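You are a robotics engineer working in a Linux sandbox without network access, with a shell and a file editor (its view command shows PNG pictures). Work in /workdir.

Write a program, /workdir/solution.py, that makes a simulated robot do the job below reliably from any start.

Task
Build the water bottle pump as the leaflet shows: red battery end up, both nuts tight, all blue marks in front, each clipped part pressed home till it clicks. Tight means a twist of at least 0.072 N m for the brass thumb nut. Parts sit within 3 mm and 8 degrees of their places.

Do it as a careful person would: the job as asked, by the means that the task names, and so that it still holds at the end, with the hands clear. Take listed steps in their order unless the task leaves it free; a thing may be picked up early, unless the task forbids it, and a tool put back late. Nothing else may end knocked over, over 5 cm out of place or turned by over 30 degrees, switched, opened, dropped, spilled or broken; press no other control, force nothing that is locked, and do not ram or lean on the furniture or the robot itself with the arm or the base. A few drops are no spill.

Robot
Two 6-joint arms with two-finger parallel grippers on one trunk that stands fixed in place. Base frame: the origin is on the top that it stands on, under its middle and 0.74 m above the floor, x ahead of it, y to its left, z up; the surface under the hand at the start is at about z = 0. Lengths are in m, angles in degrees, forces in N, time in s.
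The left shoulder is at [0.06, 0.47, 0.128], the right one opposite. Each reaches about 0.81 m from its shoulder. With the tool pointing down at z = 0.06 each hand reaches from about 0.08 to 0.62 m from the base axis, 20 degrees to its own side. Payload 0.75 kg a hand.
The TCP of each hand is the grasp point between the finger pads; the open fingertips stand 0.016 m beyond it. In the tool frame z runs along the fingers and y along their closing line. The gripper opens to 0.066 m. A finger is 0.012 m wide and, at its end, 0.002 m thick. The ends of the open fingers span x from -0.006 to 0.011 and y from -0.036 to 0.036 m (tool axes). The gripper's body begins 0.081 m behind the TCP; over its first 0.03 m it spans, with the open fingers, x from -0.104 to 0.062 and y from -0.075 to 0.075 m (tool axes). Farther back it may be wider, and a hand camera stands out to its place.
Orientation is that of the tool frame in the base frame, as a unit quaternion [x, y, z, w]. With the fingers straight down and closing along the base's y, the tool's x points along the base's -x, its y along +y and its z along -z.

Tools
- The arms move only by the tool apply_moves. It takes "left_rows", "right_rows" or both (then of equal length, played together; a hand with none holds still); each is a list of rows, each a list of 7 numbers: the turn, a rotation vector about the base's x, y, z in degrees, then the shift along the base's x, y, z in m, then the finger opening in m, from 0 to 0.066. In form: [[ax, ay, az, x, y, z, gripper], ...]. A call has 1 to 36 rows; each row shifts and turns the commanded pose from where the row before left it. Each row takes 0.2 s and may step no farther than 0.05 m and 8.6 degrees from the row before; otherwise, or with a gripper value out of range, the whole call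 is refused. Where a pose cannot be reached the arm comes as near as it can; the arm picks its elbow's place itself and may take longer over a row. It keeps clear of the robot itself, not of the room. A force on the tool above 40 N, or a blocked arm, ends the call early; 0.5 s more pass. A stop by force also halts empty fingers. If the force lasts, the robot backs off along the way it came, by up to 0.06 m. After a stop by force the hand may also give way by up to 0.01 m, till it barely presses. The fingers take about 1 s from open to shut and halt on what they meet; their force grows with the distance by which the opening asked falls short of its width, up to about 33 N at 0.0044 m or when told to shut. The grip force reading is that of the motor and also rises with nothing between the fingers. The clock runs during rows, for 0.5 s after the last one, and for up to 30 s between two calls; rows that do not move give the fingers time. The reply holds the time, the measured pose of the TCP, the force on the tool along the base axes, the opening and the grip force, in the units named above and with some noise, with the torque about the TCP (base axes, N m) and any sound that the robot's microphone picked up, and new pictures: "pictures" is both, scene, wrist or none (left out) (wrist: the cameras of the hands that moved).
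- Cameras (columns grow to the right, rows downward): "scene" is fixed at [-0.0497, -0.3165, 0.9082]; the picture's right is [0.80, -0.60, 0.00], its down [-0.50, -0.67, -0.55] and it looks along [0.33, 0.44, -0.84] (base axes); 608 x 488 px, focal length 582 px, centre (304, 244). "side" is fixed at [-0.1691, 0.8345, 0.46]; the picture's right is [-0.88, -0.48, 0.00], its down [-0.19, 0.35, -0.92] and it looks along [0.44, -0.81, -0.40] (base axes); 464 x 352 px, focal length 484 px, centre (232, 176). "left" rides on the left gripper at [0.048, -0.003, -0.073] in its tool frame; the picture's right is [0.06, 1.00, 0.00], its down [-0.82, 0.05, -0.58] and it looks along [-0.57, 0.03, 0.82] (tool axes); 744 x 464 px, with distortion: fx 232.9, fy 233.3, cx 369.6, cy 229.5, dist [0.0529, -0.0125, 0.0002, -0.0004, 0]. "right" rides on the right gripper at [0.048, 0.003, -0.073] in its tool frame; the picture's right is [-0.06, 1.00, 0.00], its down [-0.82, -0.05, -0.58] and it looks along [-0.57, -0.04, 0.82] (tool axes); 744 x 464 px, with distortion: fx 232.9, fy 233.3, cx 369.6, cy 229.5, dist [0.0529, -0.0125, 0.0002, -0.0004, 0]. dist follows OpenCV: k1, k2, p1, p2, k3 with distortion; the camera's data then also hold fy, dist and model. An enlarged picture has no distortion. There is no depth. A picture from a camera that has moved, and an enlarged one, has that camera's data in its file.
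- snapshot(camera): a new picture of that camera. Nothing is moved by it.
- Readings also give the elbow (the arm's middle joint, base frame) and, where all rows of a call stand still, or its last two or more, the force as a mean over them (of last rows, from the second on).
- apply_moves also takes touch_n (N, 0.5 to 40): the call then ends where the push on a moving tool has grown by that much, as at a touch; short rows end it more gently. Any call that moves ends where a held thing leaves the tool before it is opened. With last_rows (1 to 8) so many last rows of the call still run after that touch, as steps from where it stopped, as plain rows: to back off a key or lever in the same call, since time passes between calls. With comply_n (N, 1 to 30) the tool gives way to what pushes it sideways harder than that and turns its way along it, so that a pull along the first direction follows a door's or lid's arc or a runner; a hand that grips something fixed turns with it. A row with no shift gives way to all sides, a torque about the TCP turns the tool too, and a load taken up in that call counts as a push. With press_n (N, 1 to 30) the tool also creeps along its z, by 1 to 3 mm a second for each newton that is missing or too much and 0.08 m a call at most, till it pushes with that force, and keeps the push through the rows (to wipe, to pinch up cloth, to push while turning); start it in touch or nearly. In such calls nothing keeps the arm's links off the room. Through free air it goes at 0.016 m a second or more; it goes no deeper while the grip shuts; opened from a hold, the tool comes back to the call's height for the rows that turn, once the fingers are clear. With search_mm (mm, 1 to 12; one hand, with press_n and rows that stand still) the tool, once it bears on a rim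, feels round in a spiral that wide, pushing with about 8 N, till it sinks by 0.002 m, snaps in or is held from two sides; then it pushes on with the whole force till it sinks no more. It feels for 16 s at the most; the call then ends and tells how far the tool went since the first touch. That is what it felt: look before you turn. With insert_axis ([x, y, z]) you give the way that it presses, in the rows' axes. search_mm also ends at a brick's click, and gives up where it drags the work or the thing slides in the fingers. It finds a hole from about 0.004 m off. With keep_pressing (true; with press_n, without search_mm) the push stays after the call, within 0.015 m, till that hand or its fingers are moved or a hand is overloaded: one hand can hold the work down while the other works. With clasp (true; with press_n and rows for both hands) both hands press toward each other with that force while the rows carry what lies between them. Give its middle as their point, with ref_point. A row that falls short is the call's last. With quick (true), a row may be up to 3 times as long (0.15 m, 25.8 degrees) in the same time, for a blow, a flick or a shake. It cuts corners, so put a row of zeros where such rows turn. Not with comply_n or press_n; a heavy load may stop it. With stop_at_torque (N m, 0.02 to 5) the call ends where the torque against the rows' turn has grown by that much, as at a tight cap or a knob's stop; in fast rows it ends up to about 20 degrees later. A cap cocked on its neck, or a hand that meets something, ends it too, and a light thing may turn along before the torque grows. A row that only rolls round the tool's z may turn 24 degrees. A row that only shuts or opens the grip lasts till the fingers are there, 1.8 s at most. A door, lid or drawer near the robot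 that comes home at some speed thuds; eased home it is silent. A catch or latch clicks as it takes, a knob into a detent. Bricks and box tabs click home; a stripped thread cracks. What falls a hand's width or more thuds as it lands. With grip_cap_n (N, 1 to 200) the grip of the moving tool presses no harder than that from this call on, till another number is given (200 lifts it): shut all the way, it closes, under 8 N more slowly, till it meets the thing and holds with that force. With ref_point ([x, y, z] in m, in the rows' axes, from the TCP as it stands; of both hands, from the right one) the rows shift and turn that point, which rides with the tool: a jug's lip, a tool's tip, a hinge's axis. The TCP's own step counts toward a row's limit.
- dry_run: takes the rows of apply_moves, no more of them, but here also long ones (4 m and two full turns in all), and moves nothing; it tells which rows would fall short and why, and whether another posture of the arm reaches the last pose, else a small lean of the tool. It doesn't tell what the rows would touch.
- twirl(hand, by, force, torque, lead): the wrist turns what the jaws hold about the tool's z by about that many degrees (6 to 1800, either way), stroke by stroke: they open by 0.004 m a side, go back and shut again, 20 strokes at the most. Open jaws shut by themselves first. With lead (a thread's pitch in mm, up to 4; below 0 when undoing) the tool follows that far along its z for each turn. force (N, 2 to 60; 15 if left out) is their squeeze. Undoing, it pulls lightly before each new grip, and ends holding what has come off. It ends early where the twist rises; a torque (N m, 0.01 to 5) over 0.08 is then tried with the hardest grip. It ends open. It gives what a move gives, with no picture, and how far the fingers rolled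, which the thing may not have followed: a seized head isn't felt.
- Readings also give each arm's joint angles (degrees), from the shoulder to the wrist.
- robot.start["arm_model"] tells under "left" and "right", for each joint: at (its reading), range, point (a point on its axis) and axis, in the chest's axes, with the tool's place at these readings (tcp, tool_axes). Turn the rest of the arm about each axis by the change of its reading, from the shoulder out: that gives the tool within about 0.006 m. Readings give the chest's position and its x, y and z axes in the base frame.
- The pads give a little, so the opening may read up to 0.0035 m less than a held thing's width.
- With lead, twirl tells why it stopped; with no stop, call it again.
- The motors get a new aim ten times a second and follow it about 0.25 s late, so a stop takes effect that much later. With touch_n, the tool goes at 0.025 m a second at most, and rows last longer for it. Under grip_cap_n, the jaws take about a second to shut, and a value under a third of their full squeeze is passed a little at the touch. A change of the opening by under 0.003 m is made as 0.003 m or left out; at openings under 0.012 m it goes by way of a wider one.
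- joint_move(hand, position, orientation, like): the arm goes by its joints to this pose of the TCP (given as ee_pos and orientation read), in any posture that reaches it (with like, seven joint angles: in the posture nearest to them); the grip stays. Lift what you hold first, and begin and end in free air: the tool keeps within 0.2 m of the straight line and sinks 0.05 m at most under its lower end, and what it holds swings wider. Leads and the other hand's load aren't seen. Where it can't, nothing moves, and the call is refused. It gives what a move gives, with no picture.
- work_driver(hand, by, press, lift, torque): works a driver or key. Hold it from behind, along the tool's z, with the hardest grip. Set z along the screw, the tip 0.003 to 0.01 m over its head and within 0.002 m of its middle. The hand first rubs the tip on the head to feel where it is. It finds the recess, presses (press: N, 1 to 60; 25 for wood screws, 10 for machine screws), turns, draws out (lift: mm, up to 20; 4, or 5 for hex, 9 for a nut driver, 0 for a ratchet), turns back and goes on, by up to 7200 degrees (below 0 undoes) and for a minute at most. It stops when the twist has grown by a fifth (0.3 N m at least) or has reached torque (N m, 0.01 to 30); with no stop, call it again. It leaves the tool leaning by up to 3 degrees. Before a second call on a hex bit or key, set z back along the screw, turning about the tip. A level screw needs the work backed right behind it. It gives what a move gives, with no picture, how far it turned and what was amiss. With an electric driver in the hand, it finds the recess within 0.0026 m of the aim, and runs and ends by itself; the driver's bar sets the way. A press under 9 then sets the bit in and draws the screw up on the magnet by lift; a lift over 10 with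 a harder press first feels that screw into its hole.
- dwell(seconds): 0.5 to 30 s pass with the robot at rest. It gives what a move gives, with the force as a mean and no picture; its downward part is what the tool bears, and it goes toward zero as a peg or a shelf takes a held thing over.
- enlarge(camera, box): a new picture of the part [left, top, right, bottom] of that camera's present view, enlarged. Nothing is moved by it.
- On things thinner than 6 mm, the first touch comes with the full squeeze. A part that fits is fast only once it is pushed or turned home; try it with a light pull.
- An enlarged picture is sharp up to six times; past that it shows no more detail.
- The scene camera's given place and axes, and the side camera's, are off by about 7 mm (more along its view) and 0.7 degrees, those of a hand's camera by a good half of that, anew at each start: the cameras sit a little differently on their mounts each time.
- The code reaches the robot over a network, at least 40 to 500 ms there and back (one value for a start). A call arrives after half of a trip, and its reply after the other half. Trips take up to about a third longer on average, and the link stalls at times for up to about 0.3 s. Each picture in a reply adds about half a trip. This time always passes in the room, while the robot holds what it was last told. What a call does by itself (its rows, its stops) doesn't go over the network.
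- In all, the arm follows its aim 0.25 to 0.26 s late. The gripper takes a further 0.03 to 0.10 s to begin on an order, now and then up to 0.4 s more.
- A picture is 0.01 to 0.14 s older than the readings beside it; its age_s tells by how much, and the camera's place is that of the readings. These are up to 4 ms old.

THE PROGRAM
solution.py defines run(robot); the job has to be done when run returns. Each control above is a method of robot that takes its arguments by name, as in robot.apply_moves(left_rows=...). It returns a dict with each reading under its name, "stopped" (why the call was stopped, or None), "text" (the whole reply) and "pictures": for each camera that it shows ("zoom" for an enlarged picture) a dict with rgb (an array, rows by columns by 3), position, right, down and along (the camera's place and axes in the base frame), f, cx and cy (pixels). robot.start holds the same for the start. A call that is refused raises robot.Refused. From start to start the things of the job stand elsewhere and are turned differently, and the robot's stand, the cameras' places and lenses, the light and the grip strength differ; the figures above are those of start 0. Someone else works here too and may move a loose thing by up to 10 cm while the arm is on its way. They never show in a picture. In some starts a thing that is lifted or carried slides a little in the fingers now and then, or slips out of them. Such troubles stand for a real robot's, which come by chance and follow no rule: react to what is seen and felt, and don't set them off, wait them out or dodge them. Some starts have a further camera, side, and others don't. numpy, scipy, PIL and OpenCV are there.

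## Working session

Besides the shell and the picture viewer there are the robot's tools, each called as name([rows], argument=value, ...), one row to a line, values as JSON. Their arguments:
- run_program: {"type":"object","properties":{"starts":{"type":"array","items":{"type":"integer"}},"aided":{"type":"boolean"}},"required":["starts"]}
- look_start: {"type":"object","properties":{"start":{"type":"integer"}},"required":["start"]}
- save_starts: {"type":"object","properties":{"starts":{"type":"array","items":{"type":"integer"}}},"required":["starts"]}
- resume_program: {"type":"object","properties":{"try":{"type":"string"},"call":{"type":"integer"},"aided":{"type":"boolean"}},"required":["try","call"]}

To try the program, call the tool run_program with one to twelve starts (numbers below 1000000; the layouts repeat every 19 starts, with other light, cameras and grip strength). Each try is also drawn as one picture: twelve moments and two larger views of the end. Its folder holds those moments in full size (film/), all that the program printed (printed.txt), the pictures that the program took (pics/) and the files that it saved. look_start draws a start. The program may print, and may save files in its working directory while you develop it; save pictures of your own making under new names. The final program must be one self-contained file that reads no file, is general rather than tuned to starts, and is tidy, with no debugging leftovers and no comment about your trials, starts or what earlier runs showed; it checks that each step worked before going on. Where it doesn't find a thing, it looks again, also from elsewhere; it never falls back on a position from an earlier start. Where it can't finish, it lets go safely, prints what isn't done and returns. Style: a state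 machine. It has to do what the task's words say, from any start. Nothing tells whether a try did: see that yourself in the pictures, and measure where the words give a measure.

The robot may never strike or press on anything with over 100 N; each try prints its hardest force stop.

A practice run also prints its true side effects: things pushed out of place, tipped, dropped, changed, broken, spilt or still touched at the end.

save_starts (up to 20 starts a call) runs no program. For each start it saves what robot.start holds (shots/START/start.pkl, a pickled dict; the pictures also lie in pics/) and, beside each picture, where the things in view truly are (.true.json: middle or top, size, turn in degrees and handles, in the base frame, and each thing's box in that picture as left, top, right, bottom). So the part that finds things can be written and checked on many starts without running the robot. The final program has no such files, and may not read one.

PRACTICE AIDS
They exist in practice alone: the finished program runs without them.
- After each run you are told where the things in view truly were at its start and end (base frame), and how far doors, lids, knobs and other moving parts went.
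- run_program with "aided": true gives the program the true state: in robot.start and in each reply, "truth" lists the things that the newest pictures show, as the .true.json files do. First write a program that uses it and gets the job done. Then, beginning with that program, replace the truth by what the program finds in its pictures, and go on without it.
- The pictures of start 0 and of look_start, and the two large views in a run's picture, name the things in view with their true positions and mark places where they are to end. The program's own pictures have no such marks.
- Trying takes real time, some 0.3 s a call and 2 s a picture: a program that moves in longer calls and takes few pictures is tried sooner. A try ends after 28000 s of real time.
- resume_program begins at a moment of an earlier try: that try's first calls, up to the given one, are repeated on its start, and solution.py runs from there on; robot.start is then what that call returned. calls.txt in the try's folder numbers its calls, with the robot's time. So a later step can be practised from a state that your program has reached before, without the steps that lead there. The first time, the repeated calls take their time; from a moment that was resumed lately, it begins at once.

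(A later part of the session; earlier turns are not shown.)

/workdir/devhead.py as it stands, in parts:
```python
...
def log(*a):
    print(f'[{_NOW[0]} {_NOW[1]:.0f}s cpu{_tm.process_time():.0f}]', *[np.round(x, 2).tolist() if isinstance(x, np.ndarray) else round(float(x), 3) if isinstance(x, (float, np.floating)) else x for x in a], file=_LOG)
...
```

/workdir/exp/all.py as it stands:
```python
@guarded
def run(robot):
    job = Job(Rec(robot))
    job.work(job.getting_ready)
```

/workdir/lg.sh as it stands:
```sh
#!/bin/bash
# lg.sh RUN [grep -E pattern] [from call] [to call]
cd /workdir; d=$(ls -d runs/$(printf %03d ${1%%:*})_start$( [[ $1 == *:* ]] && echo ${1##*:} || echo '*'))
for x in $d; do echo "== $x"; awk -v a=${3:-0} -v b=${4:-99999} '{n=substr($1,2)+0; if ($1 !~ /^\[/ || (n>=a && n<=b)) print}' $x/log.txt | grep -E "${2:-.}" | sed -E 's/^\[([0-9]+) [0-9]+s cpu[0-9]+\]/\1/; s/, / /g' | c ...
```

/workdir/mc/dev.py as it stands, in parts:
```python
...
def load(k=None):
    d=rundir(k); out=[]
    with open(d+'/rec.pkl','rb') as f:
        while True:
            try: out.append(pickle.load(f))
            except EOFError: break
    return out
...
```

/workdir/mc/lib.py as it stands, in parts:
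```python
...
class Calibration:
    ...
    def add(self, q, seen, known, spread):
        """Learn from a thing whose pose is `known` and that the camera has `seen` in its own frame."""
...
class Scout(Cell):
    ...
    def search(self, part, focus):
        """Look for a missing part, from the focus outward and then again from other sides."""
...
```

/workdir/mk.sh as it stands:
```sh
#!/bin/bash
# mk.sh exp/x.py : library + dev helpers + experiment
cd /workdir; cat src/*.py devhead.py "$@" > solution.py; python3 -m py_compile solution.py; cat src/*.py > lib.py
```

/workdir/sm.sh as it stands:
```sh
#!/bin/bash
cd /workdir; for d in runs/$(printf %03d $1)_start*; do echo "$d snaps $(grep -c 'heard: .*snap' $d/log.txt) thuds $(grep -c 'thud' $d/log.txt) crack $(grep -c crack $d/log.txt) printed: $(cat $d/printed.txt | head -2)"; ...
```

```bash
cd /workdir; export OMP_NUM_THREADS=1; python3 - <<'E'
from dev import *
R=load('47:112')
for n in range(651,660):
    name,kw,r=R[n]
    rows=np.array(kw.get('right_rows',[[0]*7]))
    print(n,name,len(rows),rows[:,:3].sum(0),rows[:,3:6].sum(0)*1000,rows[-1,6],r['right_ee_pos'],r['right_joint angles'],r['right_grip_width'],r['right_contact_force'],r['time_s'])
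print(R[656][2]['text'][:300])
E
W=170 ./lg.sh 47:112 'pump|RESULT|stroke|STATE' 659 720 | head -30; grep -c "do not get round" runs/04[0457]*/log.txt runs/037*/log.txt | grep -v ':0'
```

```text
651 apply_moves 2 [ 0.34 -0.21  0.01] [-0.1 -0.2  4.5] 0.0235 [0.3436, -0.0028, 0.1411] [57.5, 44.5, 0.0, 37.8, 3.5, 98.7, 167.8] 0.0235 [-0.7, -1.0, -0.3] 1262.9
652 apply_moves 16 [ 15.78 -13.63 335.35] [0. 0. 0.] 0.0235 [0.3437, -0.0021, 0.1416] [57.5, 44.5, 0.0, 37.7, 3.6, 98.5, -167.6] 0.0235 [-1.3, -1.7, -0.8] 1266.8
653 apply_moves 2 [-0.08  0.06  0.  ] [-0.1 -0.1 -0.5] 0.0 [0.344, -0.002, 0.1416] [57.5, 44.5, 0.0, 37.7, 3.5, 98.5, -167.8] 0.0133 [3.3, 4.2, 2.3] 1268.1
654 apply_moves 17 [ -17.7    11.38 -335.37] [ 0.1  0.1 -4.5] 0.0 [0.3437, -0.0025, 0.1403] [57.5, 44.7, 0.0, 37.6, 3.5, 98.8, 167.3] 0.0133 [-4.5, -8.8, -0.7] 1273.0
655 apply_moves 2 [ 0.33 -0.22  0.01] [-0.1 -0.2  4.5] 0.0235 [0.3439, -0.0024, 0.1403] [57.5, 44.9, 0.0, 37.2, 3.5, 99.1, 167.6] 0.0235 [-2.2, -3.2, -1.3] 1274.3
656 apply_moves 16 [ 16.12 -13.12 335.35] [0. 0. 0.] 0.0235 [0.3589, -0.0111, 0.1379] [56.0, 44.7, 0.0, 38.0, 2.5, 98.2, -167.3] 0.0229 [2.9, -2.6, -2.1] 1278.2
657 dwell 1 [0 0 0] [0 0 0] 0 [0.3587, -0.0111, 0.1379] [56.0, 44.7, 0.0, 38.0, 2.6, 98.3, -167.7] 0.0229 [4.3, -1.0, 0.2] 1279.3
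658 dwell 1 [0 0 0] [0 0 0] 0 [0.3586, -0.0111, 0.1379] [56.0, 44.7, 0.0, 38.0, 2.6, 98.3, -167.7] 0.0229 [3.0, -0.9, -1.2] 1280.5
659 apply_moves 6 [-0.03 -1.03 -2.23] [16.5 -8.8 23.3] 0.0235 [0.3591, -0.0116, 0.1664] [56.0, 46.2, 0.0, 29.6, 2.5, 104.6, -167.6] 0.0235 [-4.7, -8.9, -3.4] 1282.4
time_s: 1278.2
left_ee_pos: [0.2927, 0.4789, 0.249]
left_orientation: [-0.027, 1.0, 0.002, -0.011]
left_contact_force: [0.0, -1.1, -0.1]
left_ft_torque: [0.05, 0.08, -0.03]
left_grip_width: 0.0238
left_grip_force: 0.0
left_joint angles: [-2.0, -22.9, 0.0, 108.8, -0.3, 95.4, 1.1]
left_elbow: [-0.0017
== runs/047_start112
659 STATE checking nut 
663 pump 0.641 697 [-0.02 0.01 1.49 -0.28 -0.58 -0.11] [0.0 0.0 -1.39 0.13 0.68 -0.1]
663 RESULT nut 0.503 [0.45 -0.5 -0.0 -0.15 -0.41 1.56]
663 STATE screwing nut 
674   stroke 168.099 [-0.94 -0.35 0.35] [1.5 -2.0 0.1] [0.13 0.02 0.09] 12.5 
679   stroke 167.842 [-2.31 -0.17 1.36] [-2.7 2.9 0.5] [-0.08 0.08 0.06] 13.3 
698   stroke 27.755 [-0.76 -1.8 0.5] [2.6 -6.7 9.5] [0.06 0.11 0.31] 12.8 
700 STATE going_on nut 
700 STATE locating shell 
704 STATE taking shell 
714 STATE locating shell 
runs/047_start112/log.txt:1
runs/047_start113/log.txt:1
```

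```bash
cd /workdir; ./sm.sh 47 | grep -v -E "no way to bring|no clear way" | cut -c1-110 | grep -A4 -E "start(107|113|115|109|114|116)" | head -30; n=$(grep "do not get round" runs/047_start113/log.txt | sed -E 's/^\[([0-9]+).*/\1/'); W=170 ./lg.sh 47:113 'centre|stroke|TROU|RESULT|approach' $((n-32)) $((n+20)) | head -50
```

```text
runs/047_start107 snaps 6 thuds 0 crack 0 printed: 
runs/047_start108 snaps 6 thuds 0 crack 0 printed: 
   855 TROUBLE the ring has been moved
   863 TROUBLE the ring was not where it was expected
runs/047_start109 snaps 6 thuds 0 crack 0 printed: 
   708 TROUBLE the lid was not where it was expected
runs/047_start110 snaps 6 thuds 0 crack 0 printed: 
   393 TROUBLE the left hand has met something
   575 TROUBLE the shell was not where it was expected
--
runs/047_start113 snaps 6 thuds 0 crack 0 printed: 
   530 TROUBLE the fingers do not get round the nut
runs/047_start114 snaps 6 thuds 0 crack 0 printed: 
   986 TROUBLE the key was not where it was expected
runs/047_start115 snaps 6 thuds 0 crack 0 printed: 
runs/047_start116 snaps 6 thuds 0 crack 0 printed: 
   224 TROUBLE the left arm has fallen short
== runs/047_start113
500   approach 17.5 [1.55 -1.3 1.35] [0.11 -0.03 0.0] [-1.2 -2.1 -0.1]
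501   approach 14.5 [1.57 -0.55 2.15] [0.18 -0.1 -0.19] [2.9 5.9 2.7]
502   approach 11.5 [1.01 -0.26 1.27] [0.02 0.07 -0.3] [3.3 5.0 2.5]
503   approach 17.5 [0.49 -1.07 -2.74] [-0.22 0.15 -0.27] [-1.7 -2.7 -0.7]
504   approach 14.5 [0.29 -0.87 0.26] [-0.22 0.15 -0.26] [-0.2 -1.1 -0.6]
505   approach 11.5 [0.13 0.35 2.07] [0.1 -0.01 -0.3] [2.6 6.0 1.6]
518 RESULT nut 0.588 [0.42 0.63 0.0 -0.18 0.5 4.4]
521   approach 20.0 [-0.55 1.1 -0.85] [-0.39 0.15 0.27] [5.6 11.0 3.1]
522   approach 14.0 [-1.22 0.06 1.17] [-0.5 0.27 0.21] [6.4 9.9 1.8]
523   approach 9.5 [-0.72 0.97 -0.13] [-0.38 0.17 0.25] [7.0 10.1 3.1]
524   approach 5.0 [-0.36 0.4 0.09] [-0.49 0.29 0.21] [6.9 10.0 1.7]
525   centre [-1.18 0.72 2.81] 0.371 [5.5 11.5 1.8]
526   centre [-0.42 -0.5 5.84] 0.442 [0.0 0.6 -0.6]
527   centre [-0.43 -0.24 4.26] 0.352 [-0.9 -2.0 -1.5]
528   centre [-0.31 0.51 3.56] 0.181 [-0.8 0.0 -0.6]
529   centre [0.21 -0.98 3.62] 0.484 [-3.8 -4.0 -1.5]
530   centre [0.32 0.5 4.95] 0.122 [1.5 3.5 1.2]
530 TROUBLE the fingers do not get round the nut
537 RESULT nut 0.581 [0.72 -0.54 0.0 -0.19 -0.34 3.76]
540   approach 20.0 [1.23 1.87 2.22] [-0.23 -0.3 -0.01] [-5.2 8.3 -2.8]
541   approach 14.0 [-0.49 -1.03 -2.74] [0.11 -0.04 -0.16] [4.0 -7.7 1.6]
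542   approach 9.5 [-1.12 -1.25 0.11] [0.35 0.07 -0.28] [4.8 -9.1 1.3]
543   approach 5.0 [-2.61 -1.81 -0.99] [0.45 0.2 -0.55] [6.3 -11.4 1.3]
544   centre [-2.37 -2.52 1.65] 0.21 [6.2 -11.0 2.0]
545   centre [-1.63 -0.93 2.02] 0.724 [5.8 -8.2 1.3]
546   centre [-0.42 0.23 3.58] 0.986 [3.2 -5.1 1.1]
547   centre [-0.47 0.84 1.56] 1.038 [0.0 -0.2 -2.1]
549   stroke 167.196 [1.68 1.24 1.89] [-5.7 8.7 -0.4] [-0.18 0.01 0.05] 12.8 
```

```bash
cd /workdir/mc; sleep 200; cat fk?.log | wc -l; cat fk?.log | grep -E 'FAIL|TROUBLE|Error|missing' | cut -c1-250; grep -h -E '^shove' fk/*.txt | grep -v shell | cut -c1-200; grep -h -E "^plan [a-z]+ (inf|[4-9]\.)" fk/*.txt | grep -v held | cut -c1-150 | sort | head -50
```

```text
95
93 17 57s OK shove shell x1; TROUBLE the shell is held so that its seat is out of reach x1; MOVED key [ 257.43 -131.28   17.  ] x1
100 5 59s OK MOVED shell [454.61  26.05  38.  ] x1; shove shell x1; TROUBLE the right arm has no clear way x1
107 12 65s OK TROUBLE the left arm has no clear way x1; shove shell x1
shove spout 0.68 [-16.01  75.32   0.  ] 0.0 l(44,5 t15@-150 x@-119 p85 c0 o6.5)
plan head 4.08 l(10,33 t50@148 x@-32 p130 c0.0 o7.0) l(24,7 t40@80 x@80 p130 c0.0 o7.0) l(24,9 t45@-100 x@80 p45 c0.0 o7.0) l(23,14 t45@-15 x@-15 p45 
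plan head 4.2 l(15,36 t50@43 x@-137 p130 c0.0 o4.5) l(24,7 t40@80 x@80 p130 c0.0 o7.0) l(24,9 t45@-100 x@80 p45 c0.0 o7.0) l(23,14 t45@-15 x@-15 p45 c
plan head 4.31 l(48,25 t15@90 x@-90 p90 c0.55 o7.0) l(24,11 t0@70 x@70 p90 c0.55 o7.0) l(23,12 t45@-20 x@160 p45 c0.0 o7.0) l(23,12 t45@-15 x@-15 p45 
plan head 4.52 l(48,25 t15@90 x@-90 p90 c0.55 o7.0) l(24,11 t0@70 x@70 p90 c0.55 o7.0) l(23,12 t45@-20 x@160 p45 c0.0 o7.0) l(23,12 t45@-15 x@-15 p45 
plan head 4.71 l(48,25 t15@90 x@-90 p90 c0.55 o7.0) l(24,11 t0@70 x@70 p90 c0.55 o7.0) l(23,12 t45@-20 x@160 p45 c0.0 o7.0) l(23,12 t45@-15 x@-15 p45 
plan head inf
plan head inf
plan motor 4.38 l(23,42 t36@76 x@-40 p70 c0.25 o2.5) l(24,13 t20@-20 x@160 p70 c0.25 o7.0) l(23,13 t45@-20 x@-20 p45 c0.0 o7.0) l(34,10 t45@-90 x@90 p
plan motor 4.73 l(23,42 t30@40 x@130 p90 c0.55 o2.5) l(23,13 t0@-170 x@-20 p90 c0.55 o7.0) l(23,13 t45@-20 x@-20 p45 c0.0 o7.0) l(34,10 t45@-90 x@90 p
plan motor 4.82 l(23,42 t36@76 x@-40 p70 c0.55 o4.5) l(23,13 t20@-20 x@160 p70 c0.55 o7.0) l(23,13 t45@-20 x@-20 p45 c0.0 o7.0) l(34,10 t45@-90 x@90 p
plan motor 4.99 l(23,42 t30@40 x@130 p90 c0.55 o2.5) l(23,13 t0@-170 x@-20 p90 c0.55 o7.0) l(23,13 t45@-20 x@-20 p45 c0.0 o7.0) l(34,10 t45@-90 x@90 p
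plan spout 4.2 r(46,-1 t35@85 x@89 p82 c0.25 o4.5) r(22,-9 t38@136 x@167 p82 c0.25 o4.5) r(26,-7 t0@73 x@-120 p90 c0.0 o7.0) r(24,1 t51@103 x@90 p90 c
plan spout 4.25 l(44,10 t12@-175 x@126 p89 c0.25 o3.0) l(22,1 t5@-103 x@-103 p89 c0.25 o7.0) r(24,-4 t0@70 x@-20 p90 c0.0 o7.0) r(24,1 t51@103 x@-90 p
plan spout 4.29 l(44,10 t12@-175 x@126 p89 c0.25 o3.0) l(21,-5 t5@-123 x@-123 p89 c0.25 o7.0) r(21,-10 t0@50 x@-40 p90 c0.0 o7.0) r(24,1 t51@103 x@-90
plan spout 4.42 l(44,10 t12@-175 x@126 p89 c0.25 o3.0) l(22,1 t5@-103 x@-103 p89 c0.25 o7.0) r(24,-4 t0@70 x@-20 p90 c0.0 o7.0) r(24,1 t51@103 x@-90 p
plan spout inf
```

```bash
cd /workdir; python3 - <<'E'
import glob,re
seen=set();n=0
for f in sorted(glob.glob('runs/0[234]*_start*/log.txt')):
    L=open(f).read().split('\n');cur=None
    if not any('getting_ready' in l for l in L[:3]): continue
    s=int(f.split('start')[1].split('/')[0]);n+=s not in seen;seen.add(s)
    for i,l in enumerate(L):
        if m:=re.search(r'STATE (\w+) (\w+)',l): cur=m[1],m[2]
        if 'TROUBLE' in l and ('left the tool' in l or 'slipped' in l):
            nx=next((x for x in L[i:] if 'inspect' in x and float(x.split('inspect')[1].split()[1])>.4),'')
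            print(f[5:].split('/')[0],l.split()[0],cur,nx[-22:],open(f[:-7]+'printed.txt').read()[:40].strip())
print(n)
E
```

```text
024_start19 [127 ('taking', 'battery') 0.6] [-0.0, -0.0, 1.0] Not finished (the left arm has no clear
024_start19 [145 ('taking', 'battery') .43] [-0.0, -0.0, 1.0] Not finished (the left arm has no clear
026_start27 [637 ('giving_up', 'nut')  Not finished (stopped in row 9 (left han
032_start46 [231 ('carrying', 'motor') 2.28] [-1.0, 0.0, 0.0] 
033_start47 [548 ('giving_up', 'nut')  Not finished (stopped in row 21 (left ha
040_start74 [227 ('taking', 'motor') -0.6] [-1.0, 0.0, 0.0] Not finished (the nut was not where it w
040_start74 [247 ('carrying', 'motor') .36] [-1.0, 0.0, -0.0] Not finished (the nut was not where it w
040_start74 [273 ('carrying', 'motor') .81] [-1.0, -0.0, 0.0] Not finished (the nut was not where it w
040_start74 [504 ('carrying', 'nut') .22] [-1.0, 0.0, -0.0] Not finished (the nut was not where it w
047_start112 [427 ('carrying', 'nut') 67] [-1.0, -0.0, -0.0] 
95
```

```bash
cd /workdir; sleep 100; cat mc/fk?.log | grep -c OK; pkill -f fake.py; ./mk.sh exp/all.py; cp -r src src_ctx13b
```

```text
100
```

run_program(starts=[106,111,117,118,119,120,121,122,123,124,125,130])

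```text
start 106: the program ran to its end; ended at 1929 s after 1004 calls; force stops 0; side effects: none; picture: runs/048_start106/film.png
truly, at the start (base frame, m): red valve middle [0.272, 0.296, 0.017], turned 65.0 degrees; blue battery middle [0.31, 0.185, 0.042], turned -90.0 degrees; white spacer middle [0.31, 0.25, 0.043], turned -90.0 degrees; white spacer middle [0.31, 0.31, 0.043], turned -90.0 degrees; green circuit board middle [0.395, 0.25, 0.027], turned -90.0 degrees; blue lamp ring middle [0.28, -0.158, 0.013], turned -55.0 degrees; pump head middle [0.481, 0.248, 0.013], turned 90.0 degrees; pump motor middle [0.406, 0.359, 0.021], turned -65.0 degrees; brass thumb nut middle [0.24, -0.015, 0.014], turned -90.0 degrees; brass thumb nut middle [0.225, -0.123, 0.014], turned 25.0 degrees; black pump shell middle [0.458, 0.132, 0.038], turned -118.0 degrees; grey pump lid middle [0.124, -0.117, 0.013], turned 133.0 degrees; silver key middle [0.306, -0.243, 0.008], turned 65.0 degrees; steel spout middle [0.428, -0.185, 0.015], turned 40.0 degrees; pump base middle [0.345, 0.085, 0.067], turned -90.0 degrees; pump parts board middle [0.325, 0.085, 0.026], turned -90.0 degrees
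truly, at the end (base frame, m): red valve middle [0.345, 0.096, 0.057], turned 142.0 degrees; blue battery middle [0.345, 0.07, 0.082], turned -132.0 degrees; white spacer middle [0.344, 0.119, 0.082], turned 49.0 degrees; white spacer middle [0.346, 0.051, 0.082], turned -151.0 degrees; green circuit board middle [0.345, 0.085, 0.121], turned -89.0 degrees; blue lamp ring middle [0.345, 0.069, 0.153], turned 153.0 degrees; pump head middle [0.345, 0.096, 0.066], turned -76.0 degrees; pump motor middle [0.345, 0.096, 0.092], turned 80.0 degrees; brass thumb nut middle [0.344, 0.119, 0.123], turned -4.0 degrees; brass thumb nut middle [0.346, 0.051, 0.123], turned -54.0 degrees; black pump shell middle [0.345, 0.085, 0.09], turned -91.0 degrees; grey pump lid middle [0.345, 0.085, 0.145], turned -90.0 degrees; silver key middle [0.345, 0.069, 0.16], turned -4.0 degrees; steel spout middle [0.346, 0.144, 0.177], turned -91.0 degrees; tea towel middle [0.291, 0.532, 0.02], its own corners [[0.404, 0.457, 0.029], [0.404, 0.606, 0.005], [0.19, 0.606, 0.005], [0.182, 0.461, 0.024]], 25% lying open; white towel tub middle [0.293, 0.53, 0.025], turned -90.0 degrees

start 111: the program ran to its end; ended at 1758 s after 966 calls; force stops 0; side effects: none; picture: runs/048_start111/film.png
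truly, at the start (base frame, m): red valve middle [0.362, 0.17, 0.017], turned -103.0 degrees; blue battery middle [0.291, 0.173, 0.042], turned 65.0 degrees; white spacer middle [0.31, 0.25, 0.043], turned -90.0 degrees; white spacer middle [0.31, 0.31, 0.043], turned -90.0 degrees; green circuit board middle [0.395, 0.25, 0.027], turned -90.0 degrees; blue lamp ring middle [0.35, -0.227, 0.012], turned -68.0 degrees; pump head middle [0.14, 0.346, 0.011], turned -77.0 degrees; pump motor middle [0.271, 0.116, 0.021], turned 1.0 degrees; brass thumb nut middle [0.264, -0.018, 0.014], turned 3.0 degrees; brass thumb nut middle [0.26, -0.098, 0.014], turned 44.0 degrees; black pump shell middle [0.444, 0.083, 0.038], turned 77.0 degrees; grey pump lid middle [0.32, -0.05, 0.022], turned -90.0 degrees; silver key middle [0.265, -0.136, 0.017], turned -27.0 degrees; steel spout middle [0.469, -0.097, 0.011], turned -99.0 degrees; green staff t-shirt middle [0.588, 0.398, 0.048], its own corners (two of the hem, then the upper outer ends) [[0.682, 0.406, 0.008], [0.578, 0.378, 0.006], [0.668, 0.527, 0.016], [0.657, 0.338, 0.005]], the middle of its top edge [0.477, 0.43, 0.008], 12% lying open; tea towel middle [0.291, 0.532, 0.02], its own corners [[0.404, 0.457, 0.029], [0.404, 0.606, 0.005], [0.19, 0.606, 0.005], [0.182, 0.461, 0.024]], 25% lying open
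truly, at the end (base frame, m): red valve middle [0.346, 0.097, 0.057], turned 142.0 degrees; blue battery middle [0.345, 0.07, 0.082], turned 18.0 degrees; white spacer middle [0.346, 0.119, 0.082], turned -136.0 degrees; white spacer middle [0.345, 0.051, 0.082], turned -159.0 degrees; green circuit board middle [0.345, 0.085, 0.121], turned -91.0 degrees; blue lamp ring middle [0.344, 0.071, 0.153], turned 100.0 degrees; pump head middle [0.345, 0.096, 0.066], turned -86.0 degrees; pump motor middle [0.345, 0.096, 0.092], turned 88.0 degrees; black pump shell middle [0.345, 0.085, 0.09], turned -94.0 degrees; grey pump lid middle [0.345, 0.085, 0.145], turned -94.0 degrees; silver key middle [0.344, 0.07, 0.16], turned -47.0 degrees; steel spout middle [0.349, 0.144, 0.177], turned -94.0 degrees; tea towel middle [0.291, 0.532, 0.02], its own corners [[0.404, 0.457, 0.029], [0.404, 0.606, 0.005], [0.19, 0.606, 0.005], [0.182, 0.461, 0.024]], 25% lying open; white towel tub middle [0.293, 0.53, 0.025], turned -90.0 degrees; teal vegetable brush middle [0.287, 0.736, 0.012], turned -178.0 degrees; green staff t-shirt middle [0.588, 0.398, 0.048], its own corners (two of the hem, then the upper outer ends) [[0.682, 0.406, 0.008], [0.578, 0.378, 0.006], [0.668, 0.527, 0.016], [0.657, 0.338, 0.005]], the middle of its top edge [0.477, 0.43, 0.008], 12% lying open

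start 117: the program ran to its end; ended at 1589 s after 871 calls; force stops 0; side effects: none; picture: runs/048_start117/film.png
truly, at the start (base frame, m): red valve middle [0.394, 0.338, 0.017], turned -26.0 degrees; blue battery middle [0.328, 0.196, 0.042], turned 158.0 degrees; white spacer middle [0.31, 0.25, 0.043], turned -90.0 degrees; white spacer middle [0.31, 0.31, 0.043], turned -90.0 degrees; green circuit board middle [0.395, 0.25, 0.027], turned -90.0 degrees; blue lamp ring middle [0.146, -0.161, 0.004], turned 96.0 degrees; pump head middle [0.355, 0.365, 0.02], turned 75.0 degrees; pump motor middle [0.262, 0.137, 0.021], turned -40.0 degrees; brass thumb nut middle [0.24, -0.015, 0.014], turned -90.0 degrees; brass thumb nut middle [0.24, -0.07, 0.014], turned -90.0 degrees; black pump shell middle [0.415, -0.016, 0.038], turned 169.0 degrees; grey pump lid middle [0.304, -0.076, 0.022], turned 100.0 degrees; silver key middle [0.215, -0.138, 0.017], turned 42.0 degrees; steel spout middle [0.401, -0.114, 0.016], turned 142.0 degrees; tea towel middle [0.291, 0.532, 0.02], its own corners [[0.404, 0.457, 0.029], [0.404, 0.606, 0.005], [0.19, 0.606, 0.005], [0.182, 0.461, 0.024]], 25% lying open; white towel tub middle [0.293, 0.53, 0.025], turned -90.0 degrees
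truly, at the end (base frame, m): red valve middle [0.345, 0.095, 0.057], turned -101.0 degrees; blue battery middle [0.345, 0.069, 0.082], turned 107.0 degrees; white spacer middle [0.346, 0.119, 0.082], turned 26.0 degrees; white spacer middle [0.344, 0.051, 0.082], turned -153.0 degrees; green circuit board middle [0.344, 0.084, 0.121], turned -92.0 degrees; blue lamp ring middle [0.345, 0.068, 0.153], turned -129.0 degrees; pump head middle [0.345, 0.095, 0.066], turned -165.0 degrees; pump motor middle [0.345, 0.095, 0.092], turned 111.0 degrees; brass thumb nut middle [0.346, 0.118, 0.123], turned 96.0 degrees; brass thumb nut middle [0.344, 0.05, 0.123], turned -22.0 degrees; black pump shell middle [0.345, 0.084, 0.09], turned -90.0 degrees; grey pump lid middle [0.345, 0.084, 0.145], turned -90.0 degrees; silver key middle [0.345, 0.068, 0.16], turned 15.0 degrees; steel spout middle [0.345, 0.143, 0.177], turned -90.0 degrees; tea towel middle [0.291, 0.532, 0.02], its own corners [[0.404, 0.457, 0.029], [0.404, 0.606, 0.005], [0.19, 0.606, 0.005], [0.182, 0.461, 0.024]], 25% lying open; white towel tub middle [0.293, 0.53, 0.025], turned -90.0 degrees

start 118: the program ran to its end; ended at 1664 s after 934 calls; force stops 0; side effects: none; picture: runs/048_start118/film.png
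truly, at the start (base frame, m): red valve middle [0.255, 0.166, 0.017], turned -104.0 degrees; blue battery middle [0.3, 0.105, 0.042], turned 1.0 degrees; white spacer middle [0.31, 0.2, 0.043], turned -90.0 degrees; white spacer middle [0.31, 0.26, 0.043], turned -90.0 degrees; green circuit board middle [0.395, 0.2, 0.027], turned -90.0 degrees; blue lamp ring middle [0.346, -0.314, 0.004], turned 107.0 degrees; pump head middle [0.256, 0.098, 0.02], turned -8.0 degrees; pump motor middle [0.236, 0.004, 0.021], turned 103.0 degrees; brass thumb nut middle [0.24, -0.065, 0.014], turned -90.0 degrees; brass thumb nut middle [0.243, -0.146, 0.014], turned 136.0 degrees; black pump shell middle [0.435, 0.079, 0.038], turned 84.0 degrees; grey pump lid middle [0.32, -0.1, 0.022], turned -90.0 degrees; silver key middle [0.289, -0.191, 0.017], turned -52.0 degrees; steel spout middle [0.464, -0.089, 0.014], turned -129.0 degrees; pump base middle [0.345, 0.035, 0.067], turned -90.0 degrees; pump parts board middle [0.325, 0.035, 0.026], turned -90.0 degrees
truly, at the end (base frame, m): red valve middle [0.345, 0.046, 0.057], turned -136.0 degrees; blue battery middle [0.345, 0.02, 0.082], turned -88.0 degrees; white spacer middle [0.345, 0.069, 0.082], turned -129.0 degrees; white spacer middle [0.345, 0.001, 0.082], turned -37.0 degrees; green circuit board middle [0.344, 0.035, 0.121], turned -90.0 degrees; blue lamp ring middle [0.346, 0.02, 0.153], turned -48.0 degrees; pump head middle [0.345, 0.047, 0.066], turned -97.0 degrees; pump motor middle [0.345, 0.047, 0.092], turned 81.0 degrees; brass thumb nut middle [0.345, 0.002, 0.123], turned 125.0 degrees; brass thumb nut middle [0.345, 0.07, 0.123], turned -100.0 degrees; black pump shell middle [0.345, 0.036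, 0.09], turned -90.0 degrees; grey pump lid middle [0.345, 0.036, 0.145], turned -90.0 degrees; silver key middle [0.345, 0.02, 0.16], turned 101.0 degrees; steel spout middle [0.345, 0.094, 0.177], turned -89.0 degrees; tea towel middle [0.291, 0.482, 0.02], its own corners [[0.404, 0.407, 0.029], [0.404, 0.556, 0.005], [0.19, 0.556, 0.005], [0.182, 0.411, 0.024]], 25% lying open; white towel tub middle [0.293, 0.48, 0.025], turned -90.0 degrees

start 119: the program ran to its end; ended at 1774 s after 898 calls; force stops 0; side effects: none; picture: runs/048_start119/film.png
truly, at the start (base frame, m): red valve middle [0.363, 0.371, 0.017], turned -19.0 degrees; blue battery middle [0.292, 0.212, 0.042], turned -64.0 degrees; white spacer middle [0.31, 0.25, 0.043], turned -90.0 degrees; white spacer middle [0.31, 0.31, 0.043], turned -90.0 degrees; green circuit board middle [0.395, 0.25, 0.027], turned -90.0 degrees; blue lamp ring middle [0.284, -0.13, 0.013], turned 31.0 degrees; pump head middle [0.246, 0.022, 0.02], turned -10.0 degrees; pump motor middle [0.285, 0.126, 0.021], turned -13.0 degrees; brass thumb nut middle [0.248, -0.044, 0.014], turned 90.0 degrees; brass thumb nut middle [0.233, -0.11, 0.014], turned 2.0 degrees; black pump shell middle [0.404, -0.034, 0.038], turned 83.0 degrees; grey pump lid middle [0.32, -0.05, 0.022], turned -90.0 degrees; silver key middle [0.309, -0.234, 0.007], turned -78.0 degrees; steel spout middle [0.434, -0.143, 0.015], turned 120.0 degrees; pump base middle [0.345, 0.085, 0.067], turned -90.0 degrees; pump parts board middle [0.325, 0.085, 0.026], turned -90.0 degrees
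truly, at the end (base frame, m): red valve middle [0.345, 0.095, 0.057], turned -94.0 degrees; blue battery middle [0.345, 0.07, 0.082], turned 98.0 degrees; white spacer middle [0.346, 0.119, 0.082], turned 34.0 degrees; white spacer middle [0.345, 0.051, 0.082], turned -157.0 degrees; green circuit board middle [0.345, 0.084, 0.121], turned -91.0 degrees; blue lamp ring middle [0.345, 0.07, 0.153], turned 30.0 degrees; pump head middle [0.345, 0.096, 0.066], turned 19.0 degrees; pump motor middle [0.345, 0.096, 0.092], turned 94.0 degrees; brass thumb nut middle [0.345, 0.051, 0.123], turned 37.0 degrees; brass thumb nut middle [0.345, 0.119, 0.123], turned -127.0 degrees; black pump shell middle [0.345, 0.085, 0.09], turned -89.0 degrees; grey pump lid middle [0.345, 0.085, 0.145], turned -90.0 degrees; silver key middle [0.345, 0.069, 0.16], turned 86.0 degrees; steel spout middle [0.344, 0.144, 0.177], turned -88.0 degrees; tea towel middle [0.291, 0.532, 0.02], its own corners [[0.404, 0.457, 0.029], [0.404, 0.606, 0.005], [0.19, 0.606, 0.005], [0.182, 0.461, 0.024]], 25% lying open; white towel tub middle [0.293, 0.53, 0.025], turned -90.0 degrees

start 120: the program ran to its end; ended at 1749 s after 937 calls; force stops 0; side effects: none; picture: runs/048_start120/film.png
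truly, at the start (base frame, m): red valve middle [0.202, 0.203, 0.017], turned 159.0 degrees; blue battery middle [0.334, 0.154, 0.042], turned 174.0 degrees; white spacer middle [0.31, 0.2, 0.043], turned -90.0 degrees; white spacer middle [0.31, 0.26, 0.043], turned -90.0 degrees; green circuit board middle [0.395, 0.2, 0.027], turned -90.0 degrees; blue lamp ring middle [0.185, -0.221, 0.011], turned 117.0 degrees; pump head middle [0.148, 0.351, 0.011], turned 178.0 degrees; pump motor middle [0.246, 0.0, 0.021], turned 163.0 degrees; brass thumb nut middle [0.247, -0.109, 0.014], turned 171.0 degrees; brass thumb nut middle [0.259, -0.173, 0.014], turned -151.0 degrees; black pump shell middle [0.448, -0.11, 0.038], turned 12.0 degrees; grey pump lid middle [0.32, -0.1, 0.022], turned -90.0 degrees; silver key middle [0.315, -0.269, 0.017], turned 114.0 degrees; steel spout middle [0.394, -0.203, 0.016], turned -166.0 degrees; pump base middle [0.345, 0.035, 0.067], turned -90.0 degrees; pump parts board middle [0.325, 0.035, 0.026], turned -90.0 degrees
truly, at the end (base frame, m): red valve middle [0.345, 0.046, 0.057], turned 129.0 degrees; blue battery middle [0.345, 0.02, 0.082], turned 67.0 degrees; white spacer middle [0.345, 0.001, 0.082], turned -22.0 degrees; white spacer middle [0.346, 0.069, 0.082], turned -133.0 degrees; green circuit board middle [0.345, 0.035, 0.121], turned -92.0 degrees; blue lamp ring middle [0.344, 0.019, 0.153], turned -31.0 degrees; pump head middle [0.345, 0.047, 0.066], turned 155.0 degrees; pump motor middle [0.345, 0.047, 0.092], turned 77.0 degrees; brass thumb nut middle [0.345, 0.07, 0.123], turned 50.0 degrees; brass thumb nut middle [0.345, 0.002, 0.123], turned -32.0 degrees; black pump shell middle [0.345,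 0.036, 0.09], turned -94.0 degrees; grey pump lid middle [0.345, 0.036, 0.145], turned -93.0 degrees; silver key middle [0.344, 0.02, 0.16], turned 37.0 degrees; steel spout middle [0.348, 0.094, 0.177], turned -92.0 degrees; tea towel middle [0.291, 0.482, 0.02], its own corners [[0.404, 0.407, 0.029], [0.404, 0.556, 0.005], [0.19, 0.556, 0.005], [0.182, 0.411, 0.024]], 25% lying open; white towel tub middle [0.293, 0.48, 0.025], turned -90.0 degrees

start 121: the program ran to its end; ended at 1840 s after 911 calls; force stops 0; side effects: none; picture: runs/048_start121/film.png
truly, at the start (base frame, m): red valve middle [0.404, 0.315, 0.017], turned 127.0 degrees; blue battery middle [0.29, 0.137, 0.042], turned -116.0 degrees; white spacer middle [0.31, 0.25, 0.043], turned -90.0 degrees; white spacer middle [0.31, 0.31, 0.043], turned -90.0 degrees; green circuit board middle [0.395, 0.25, 0.027], turned -90.0 degrees; blue lamp ring middle [0.323, -0.301, 0.004], turned 163.0 degrees; pump head middle [0.244, 0.074, 0.02], turned -178.0 degrees; pump motor middle [0.259, 0.244, 0.021], turned -21.0 degrees; brass thumb nut middle [0.24, -0.015, 0.014], turned -90.0 degrees; brass thumb nut middle [0.224, -0.076, 0.014], turned -135.0 degrees; black pump shell middle [0.456, 0.117, 0.038], turned -76.0 degrees; grey pump lid middle [0.32, -0.05, 0.022], turned -90.0 degrees; silver key middle [0.198, -0.15, 0.017], turned -23.0 degrees; steel spout middle [0.468, -0.162, 0.01], turned -102.0 degrees; pump base middle [0.345, 0.085, 0.067], turned -90.0 degrees; pump parts board middle [0.325, 0.085, 0.026], turned -90.0 degrees
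truly, at the end (base frame, m): red valve middle [0.346, 0.095, 0.057], turned 110.0 degrees; blue battery middle [0.345, 0.069, 0.082], turned -169.0 degrees; white spacer middle [0.345, 0.118, 0.082], turned 44.0 degrees; white spacer middle [0.345, 0.051, 0.082], turned -156.0 degrees; green circuit board middle [0.345, 0.084, 0.121], turned -91.0 degrees; blue lamp ring middle [0.346, 0.069, 0.153], turned 56.0 degrees; pump head middle [0.345, 0.096, 0.066], turned 93.0 degrees; pump motor middle [0.345, 0.096, 0.092], turned 79.0 degrees; brass thumb nut middle [0.345, 0.119, 0.123], turned -37.0 degrees; brass thumb nut middle [0.345, 0.051, 0.123], turned -160.0 degrees; black pump shell middle [0.345, 0.085, 0.09], turned -92.0 degrees; grey pump lid middle [0.345, 0.085, 0.145], turned -92.0 degrees; silver key middle [0.345, 0.069, 0.16], turned -108.0 degrees; steel spout middle [0.346, 0.143, 0.177], turned -90.0 degrees; tea towel middle [0.291, 0.532, 0.02], its own corners [[0.404, 0.457, 0.029], [0.404, 0.606, 0.005], [0.19, 0.606, 0.005], [0.182, 0.461, 0.024]], 25% lying open; white towel tub middle [0.293, 0.53, 0.025], turned -90.0 degrees

start 122: the program ran to its end; ended at 2217 s after 1024 calls; force stops 0; side effects: none; picture: runs/048_start122/film.png
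truly, at the start (base frame, m): red valve middle [0.338, 0.347, 0.017], turned 169.0 degrees; blue battery middle [0.31, 0.185, 0.042], turned -90.0 degrees; white spacer middle [0.31, 0.25, 0.043], turned -90.0 degrees; white spacer middle [0.31, 0.31, 0.043], turned -90.0 degrees; green circuit board middle [0.395, 0.25, 0.027], turned -90.0 degrees; blue lamp ring middle [0.329, -0.284, 0.004], turned -116.0 degrees; pump head middle [0.212, 0.357, 0.02], turned -80.0 degrees; pump motor middle [0.263, 0.163, 0.021], turned 134.0 degrees; brass thumb nut middle [0.24, -0.015, 0.014], turned -90.0 degrees; brass thumb nut middle [0.229, -0.092, 0.014], turned -170.0 degrees; black pump shell middle [0.442, 0.078, 0.038], turned 85.0 degrees; grey pump lid middle [0.32, -0.05, 0.022], turned -90.0 degrees; silver key middle [0.199, -0.136, 0.017], turned 47.0 degrees; steel spout middle [0.442, -0.095, 0.016], turned -150.0 degrees; tea towel middle [0.291, 0.532, 0.02], its own corners [[0.404, 0.457, 0.029], [0.404, 0.606, 0.005], [0.19, 0.606, 0.005], [0.182, 0.461, 0.024]], 25% lying open; white towel tub middle [0.293, 0.53, 0.025], turned -90.0 degrees
truly, at the end (base frame, m): red valve middle [0.345, 0.095, 0.057], turned 54.0 degrees; blue battery middle [0.345, 0.07, 0.082], turned 50.0 degrees; white spacer middle [0.346, 0.051, 0.082], turned -128.0 degrees; white spacer middle [0.345, 0.119, 0.082], turned 27.0 degrees; green circuit board middle [0.344, 0.085, 0.121], turned -90.0 degrees; blue lamp ring middle [0.345, 0.07, 0.155], turned 17.0 degrees; pump head middle [0.345, 0.096, 0.066], turned 42.0 degrees; pump motor middle [0.345, 0.096, 0.092], turned 78.0 degrees; brass thumb nut middle [0.346, 0.051, 0.123], turned 139.0 degrees; brass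 thumb nut middle [0.345, 0.119, 0.123], turned 8.0 degrees; black pump shell middle [0.345, 0.085, 0.09], turned -92.0 degrees; grey pump lid middle [0.345, 0.085, 0.146], turned -91.0 degrees; silver key middle [0.345, 0.069, 0.161], turned 63.0 degrees; steel spout middle [0.346, 0.144, 0.178], turned -91.0 degrees; tea towel middle [0.291, 0.532, 0.02], its own corners [[0.404, 0.457, 0.029], [0.404, 0.606, 0.005], [0.19, 0.606, 0.005], [0.182, 0.461, 0.024]], 25% lying open; white towel tub middle [0.293, 0.53, 0.025], turned -90.0 degrees

start 123: the program ran to its end; ended at 1894 s after 946 calls; force stops 0; side effects: none; picture: runs/048_start123/film.png
truly, at the start (base frame, m): red valve middle [0.177, 0.25, 0.008], turned -149.0 degrees; blue battery middle [0.321, 0.109, 0.042], turned 141.0 degrees; white spacer middle [0.31, 0.2, 0.043], turned -90.0 degrees; white spacer middle [0.31, 0.26, 0.043], turned -90.0 degrees; green circuit board middle [0.395, 0.2, 0.027], turned -90.0 degrees; blue lamp ring middle [0.331, -0.219, 0.013], turned -88.0 degrees; pump head middle [0.261, 0.005, 0.02], turned 124.0 degrees; pump motor middle [0.364, 0.132, 0.021], turned 130.0 degrees; brass thumb nut middle [0.24, -0.065, 0.014], turned -90.0 degrees; brass thumb nut middle [0.25, -0.166, 0.014], turned -104.0 degrees; black pump shell middle [0.446, -0.096, 0.038], turned -176.0 degrees; grey pump lid middle [0.329, -0.1, 0.022], turned -94.0 degrees; silver key middle [0.315, -0.297, 0.008], turned 66.0 degrees; steel spout middle [0.481, -0.177, 0.011], turned 131.0 degrees; pump base middle [0.345, 0.035, 0.067], turned -90.0 degrees; pump parts board middle [0.325, 0.035, 0.026], turned -90.0 degrees
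truly, at the end (base frame, m): blue battery middle [0.345, 0.019, 0.082], turned -73.0 degrees; white spacer middle [0.345, 0.001, 0.082], turned -117.0 degrees; white spacer middle [0.344, 0.068, 0.082], turned 35.0 degrees; green circuit board middle [0.344, 0.035, 0.121], turned -90.0 degrees; blue lamp ring middle [0.345, 0.018, 0.153], turned 137.0 degrees; pump head middle [0.345, 0.045, 0.066], turned 53.0 degrees; pump motor middle [0.345, 0.045, 0.092], turned 88.0 degrees; brass thumb nut middle [0.345, 0.0, 0.123], turned 59.0 degrees; brass thumb nut middle [0.345, 0.068, 0.123], turned 96.0 degrees; black pump shell middle [0.345, 0.034, 0.09], turned -91.0 degrees; grey pump lid middle [0.345, 0.034, 0.145], turned -90.0 degrees; silver key middle [0.345, 0.018, 0.16], turned -173.0 degrees; steel spout middle [0.345, 0.093, 0.177], turned -90.0 degrees; tea towel middle [0.291, 0.482, 0.02], its own corners [[0.404, 0.407, 0.029], [0.404, 0.556, 0.005], [0.19, 0.556, 0.005], [0.182, 0.411, 0.024]], 25% lying open; white towel tub middle [0.293, 0.48, 0.025], turned -90.0 degrees; teal vegetable brush middle [0.287, 0.686, 0.012], turned -178.0 degrees

start 124: the program ran to its end; ended at 1656 s after 921 calls; force stops 0; side effects: none; picture: runs/048_start124/film.png
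truly, at the start (base frame, m): red valve middle [0.343, 0.157, 0.017], turned 37.0 degrees; blue battery middle [0.31, 0.185, 0.042], turned -90.0 degrees; white spacer middle [0.31, 0.25, 0.043], turned -90.0 degrees; white spacer middle [0.31, 0.31, 0.043], turned -90.0 degrees; green circuit board middle [0.395, 0.25, 0.027], turned -90.0 degrees; blue lamp ring middle [0.102, -0.135, 0.004], turned 158.0 degrees; pump head middle [0.302, 0.38, 0.02], turned 174.0 degrees; pump motor middle [0.257, 0.386, 0.021], turned 13.0 degrees; brass thumb nut middle [0.258, 0.003, 0.014], turned -179.0 degrees; brass thumb nut middle [0.239, -0.124, 0.014], turned -177.0 degrees; black pump shell middle [0.42, -0.071, 0.038], turned 25.0 degrees; grey pump lid middle [0.32, -0.05, 0.022], turned -90.0 degrees; silver key middle [0.277, -0.15, 0.017], turned 124.0 degrees; steel spout middle [0.382, -0.186, 0.016], turned 142.0 degrees; pump base middle [0.345, 0.085, 0.067], turned -90.0 degrees; pump parts board middle [0.325, 0.085, 0.026], turned -90.0 degrees
truly, at the end (base frame, m): red valve middle [0.345, 0.096, 0.057], turned -7.0 degrees; blue battery middle [0.345, 0.069, 0.082], turned 43.0 degrees; white spacer middle [0.345, 0.118, 0.082], turned -134.0 degrees; white spacer middle [0.344, 0.05, 0.082], turned -152.0 degrees; green circuit board middle [0.345, 0.084, 0.121], turned -91.0 degrees; blue lamp ring middle [0.345, 0.069, 0.153], turned -154.0 degrees; pump head middle [0.345, 0.096, 0.066], turned -94.0 degrees; pump motor middle [0.345, 0.096, 0.092], turned 97.0 degrees; brass thumb nut middle [0.345, 0.119, 0.123], turned -135.0 degrees; black pump shell middle [0.345, 0.085, 0.09], turned -92.0 degrees; grey pump lid middle [0.345, 0.085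, 0.145], turned -89.0 degrees; silver key middle [0.345, 0.069, 0.16], turned 6.0 degrees; steel spout middle [0.345, 0.144, 0.177], turned -90.0 degrees; tea towel middle [0.291, 0.532, 0.02], its own corners [[0.404, 0.457, 0.029], [0.404, 0.606, 0.005], [0.19, 0.606, 0.005], [0.182, 0.461, 0.024]], 25% lying open; white towel tub middle [0.293, 0.53, 0.025], turned -90.0 degrees; teal vegetable brush middle [0.287, 0.736, 0.012], turned -178.0 degrees

start 125: the program ran to its end; ended at 1902 s after 966 calls; force stops 0; side effects: none; picture: runs/048_start125/film.png
truly, at the start (base frame, m): red valve middle [0.272, 0.296, 0.017], turned 65.0 degrees; blue battery middle [0.31, 0.185, 0.042], turned -90.0 degrees; white spacer middle [0.31, 0.25, 0.043], turned -90.0 degrees; white spacer middle [0.31, 0.31, 0.043], turned -90.0 degrees; green circuit board middle [0.395, 0.25, 0.027], turned -90.0 degrees; blue lamp ring middle [0.28, -0.158, 0.013], turned -55.0 degrees; pump head middle [0.481, 0.248, 0.013], turned 90.0 degrees; pump motor middle [0.407, 0.359, 0.021], turned -65.0 degrees; brass thumb nut middle [0.24, -0.015, 0.014], turned -90.0 degrees; brass thumb nut middle [0.225, -0.123, 0.014], turned 25.0 degrees; black pump shell middle [0.458, 0.132, 0.038], turned -118.0 degrees; grey pump lid middle [0.124, -0.117, 0.013], turned 133.0 degrees; silver key middle [0.306, -0.243, 0.008], turned 65.0 degrees; steel spout middle [0.428, -0.186, 0.015], turned 40.0 degrees; pump base middle [0.345, 0.085, 0.067], turned -90.0 degrees; pump parts board middle [0.325, 0.085, 0.026], turned -90.0 degrees
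truly, at the end (base frame, m): red valve middle [0.345, 0.095, 0.058], turned 91.0 degrees; blue battery middle [0.345, 0.069, 0.082], turned -136.0 degrees; white spacer middle [0.345, 0.118, 0.082], turned 45.0 degrees; white spacer middle [0.345, 0.05, 0.082], turned -154.0 degrees; green circuit board middle [0.344, 0.084, 0.121], turned -90.0 degrees; blue lamp ring middle [0.344, 0.069, 0.153], turned 131.0 degrees; pump head middle [0.345, 0.095, 0.066], turned -80.0 degrees; pump motor middle [0.345, 0.095, 0.092], turned 61.0 degrees; black pump shell middle [0.345, 0.084, 0.09], turned -93.0 degrees; grey pump lid middle [0.345, 0.084, 0.145], turned -93.0 degrees; silver key middle [0.344, 0.068, 0.16], turned -176.0 degrees; steel spout middle [0.348, 0.143, 0.177], turned -93.0 degrees; tea towel middle [0.291, 0.532, 0.02], its own corners [[0.404, 0.457, 0.029], [0.404, 0.606, 0.005], [0.19, 0.606, 0.005], [0.182, 0.461, 0.024]], 25% lying open; white towel tub middle [0.293, 0.53, 0.025], turned -90.0 degrees; teal vegetable brush middle [0.287, 0.736, 0.012], turned -178.0 degrees; green staff t-shirt middle [0.588, 0.398, 0.048], its own corners (two of the hem, then the upper outer ends) [[0.682, 0.406, 0.008], [0.578, 0.378, 0.006], [0.668, 0.527, 0.016], [0.657, 0.338, 0.005]], the middle of its top edge [0.477, 0.43, 0.008], 12% lying open

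start 130: the program ran to its end; ended at 1940 s after 1011 calls; force stops 0; side effects: none; picture: runs/048_start130/film.png
truly, at the start (base frame, m): red valve middle [0.362, 0.17, 0.017], turned -102.0 degrees; blue battery middle [0.291, 0.173, 0.042], turned 65.0 degrees; white spacer middle [0.31, 0.25, 0.043], turned -90.0 degrees; white spacer middle [0.31, 0.31, 0.043], turned -90.0 degrees; green circuit board middle [0.395, 0.25, 0.027], turned -90.0 degrees; blue lamp ring middle [0.35, -0.227, 0.012], turned -68.0 degrees; pump head middle [0.14, 0.346, 0.011], turned -77.0 degrees; pump motor middle [0.27, 0.116, 0.021], turned 1.0 degrees; brass thumb nut middle [0.264, -0.018, 0.014], turned 4.0 degrees; brass thumb nut middle [0.26, -0.098, 0.014], turned 44.0 degrees; black pump shell middle [0.444, 0.083, 0.038], turned 77.0 degrees; grey pump lid middle [0.32, -0.05, 0.022], turned -90.0 degrees; silver key middle [0.265, -0.136, 0.017], turned -26.0 degrees; steel spout middle [0.469, -0.097, 0.011], turned -99.0 degrees; pump base middle [0.345, 0.085, 0.067], turned -90.0 degrees; pump parts board middle [0.325, 0.085, 0.026], turned -90.0 degrees
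truly, at the end (base frame, m): red valve middle [0.345, 0.096, 0.057], turned 137.0 degrees; blue battery middle [0.345, 0.069, 0.082], turned -160.0 degrees; white spacer middle [0.345, 0.119, 0.082], turned 37.0 degrees; white spacer middle [0.345, 0.051, 0.082], turned -155.0 degrees; green circuit board middle [0.344, 0.085, 0.121], turned -91.0 degrees; blue lamp ring middle [0.344, 0.07, 0.153], turned 61.0 degrees; pump motor middle [0.345, 0.096, 0.092], turned 94.0 degrees; brass thumb nut middle [0.345, 0.119, 0.123], turned 149.0 degrees; brass thumb nut middle [0.345, 0.051, 0.123], turned -85.0 degrees; black pump shell middle [0.345, 0.085, 0.09], turned -93.0 degrees; grey pump lid middle [0.345, 0.085, 0.145], turned -93.0 degrees; silver key middle [0.344, 0.069, 0.16], turned -137.0 degrees; steel spout middle [0.348, 0.144, 0.177], turned -92.0 degrees; tea towel middle [0.291, 0.532, 0.02], its own corners [[0.404, 0.457, 0.029], [0.404, 0.606, 0.005], [0.19, 0.606, 0.005], [0.182, 0.461, 0.024]], 25% lying open; white towel tub middle [0.293, 0.53, 0.025], turned -90.0 degrees; green staff t-shirt middle [0.588, 0.398, 0.048], its own corners (two of the hem, then the upper outer ends) [[0.682, 0.406, 0.008], [0.578, 0.379, 0.006], [0.668, 0.527, 0.016], [0.657, 0.338, 0.005]], the middle of its top edge [0.477, 0.43, 0.008], 12% lying open
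```

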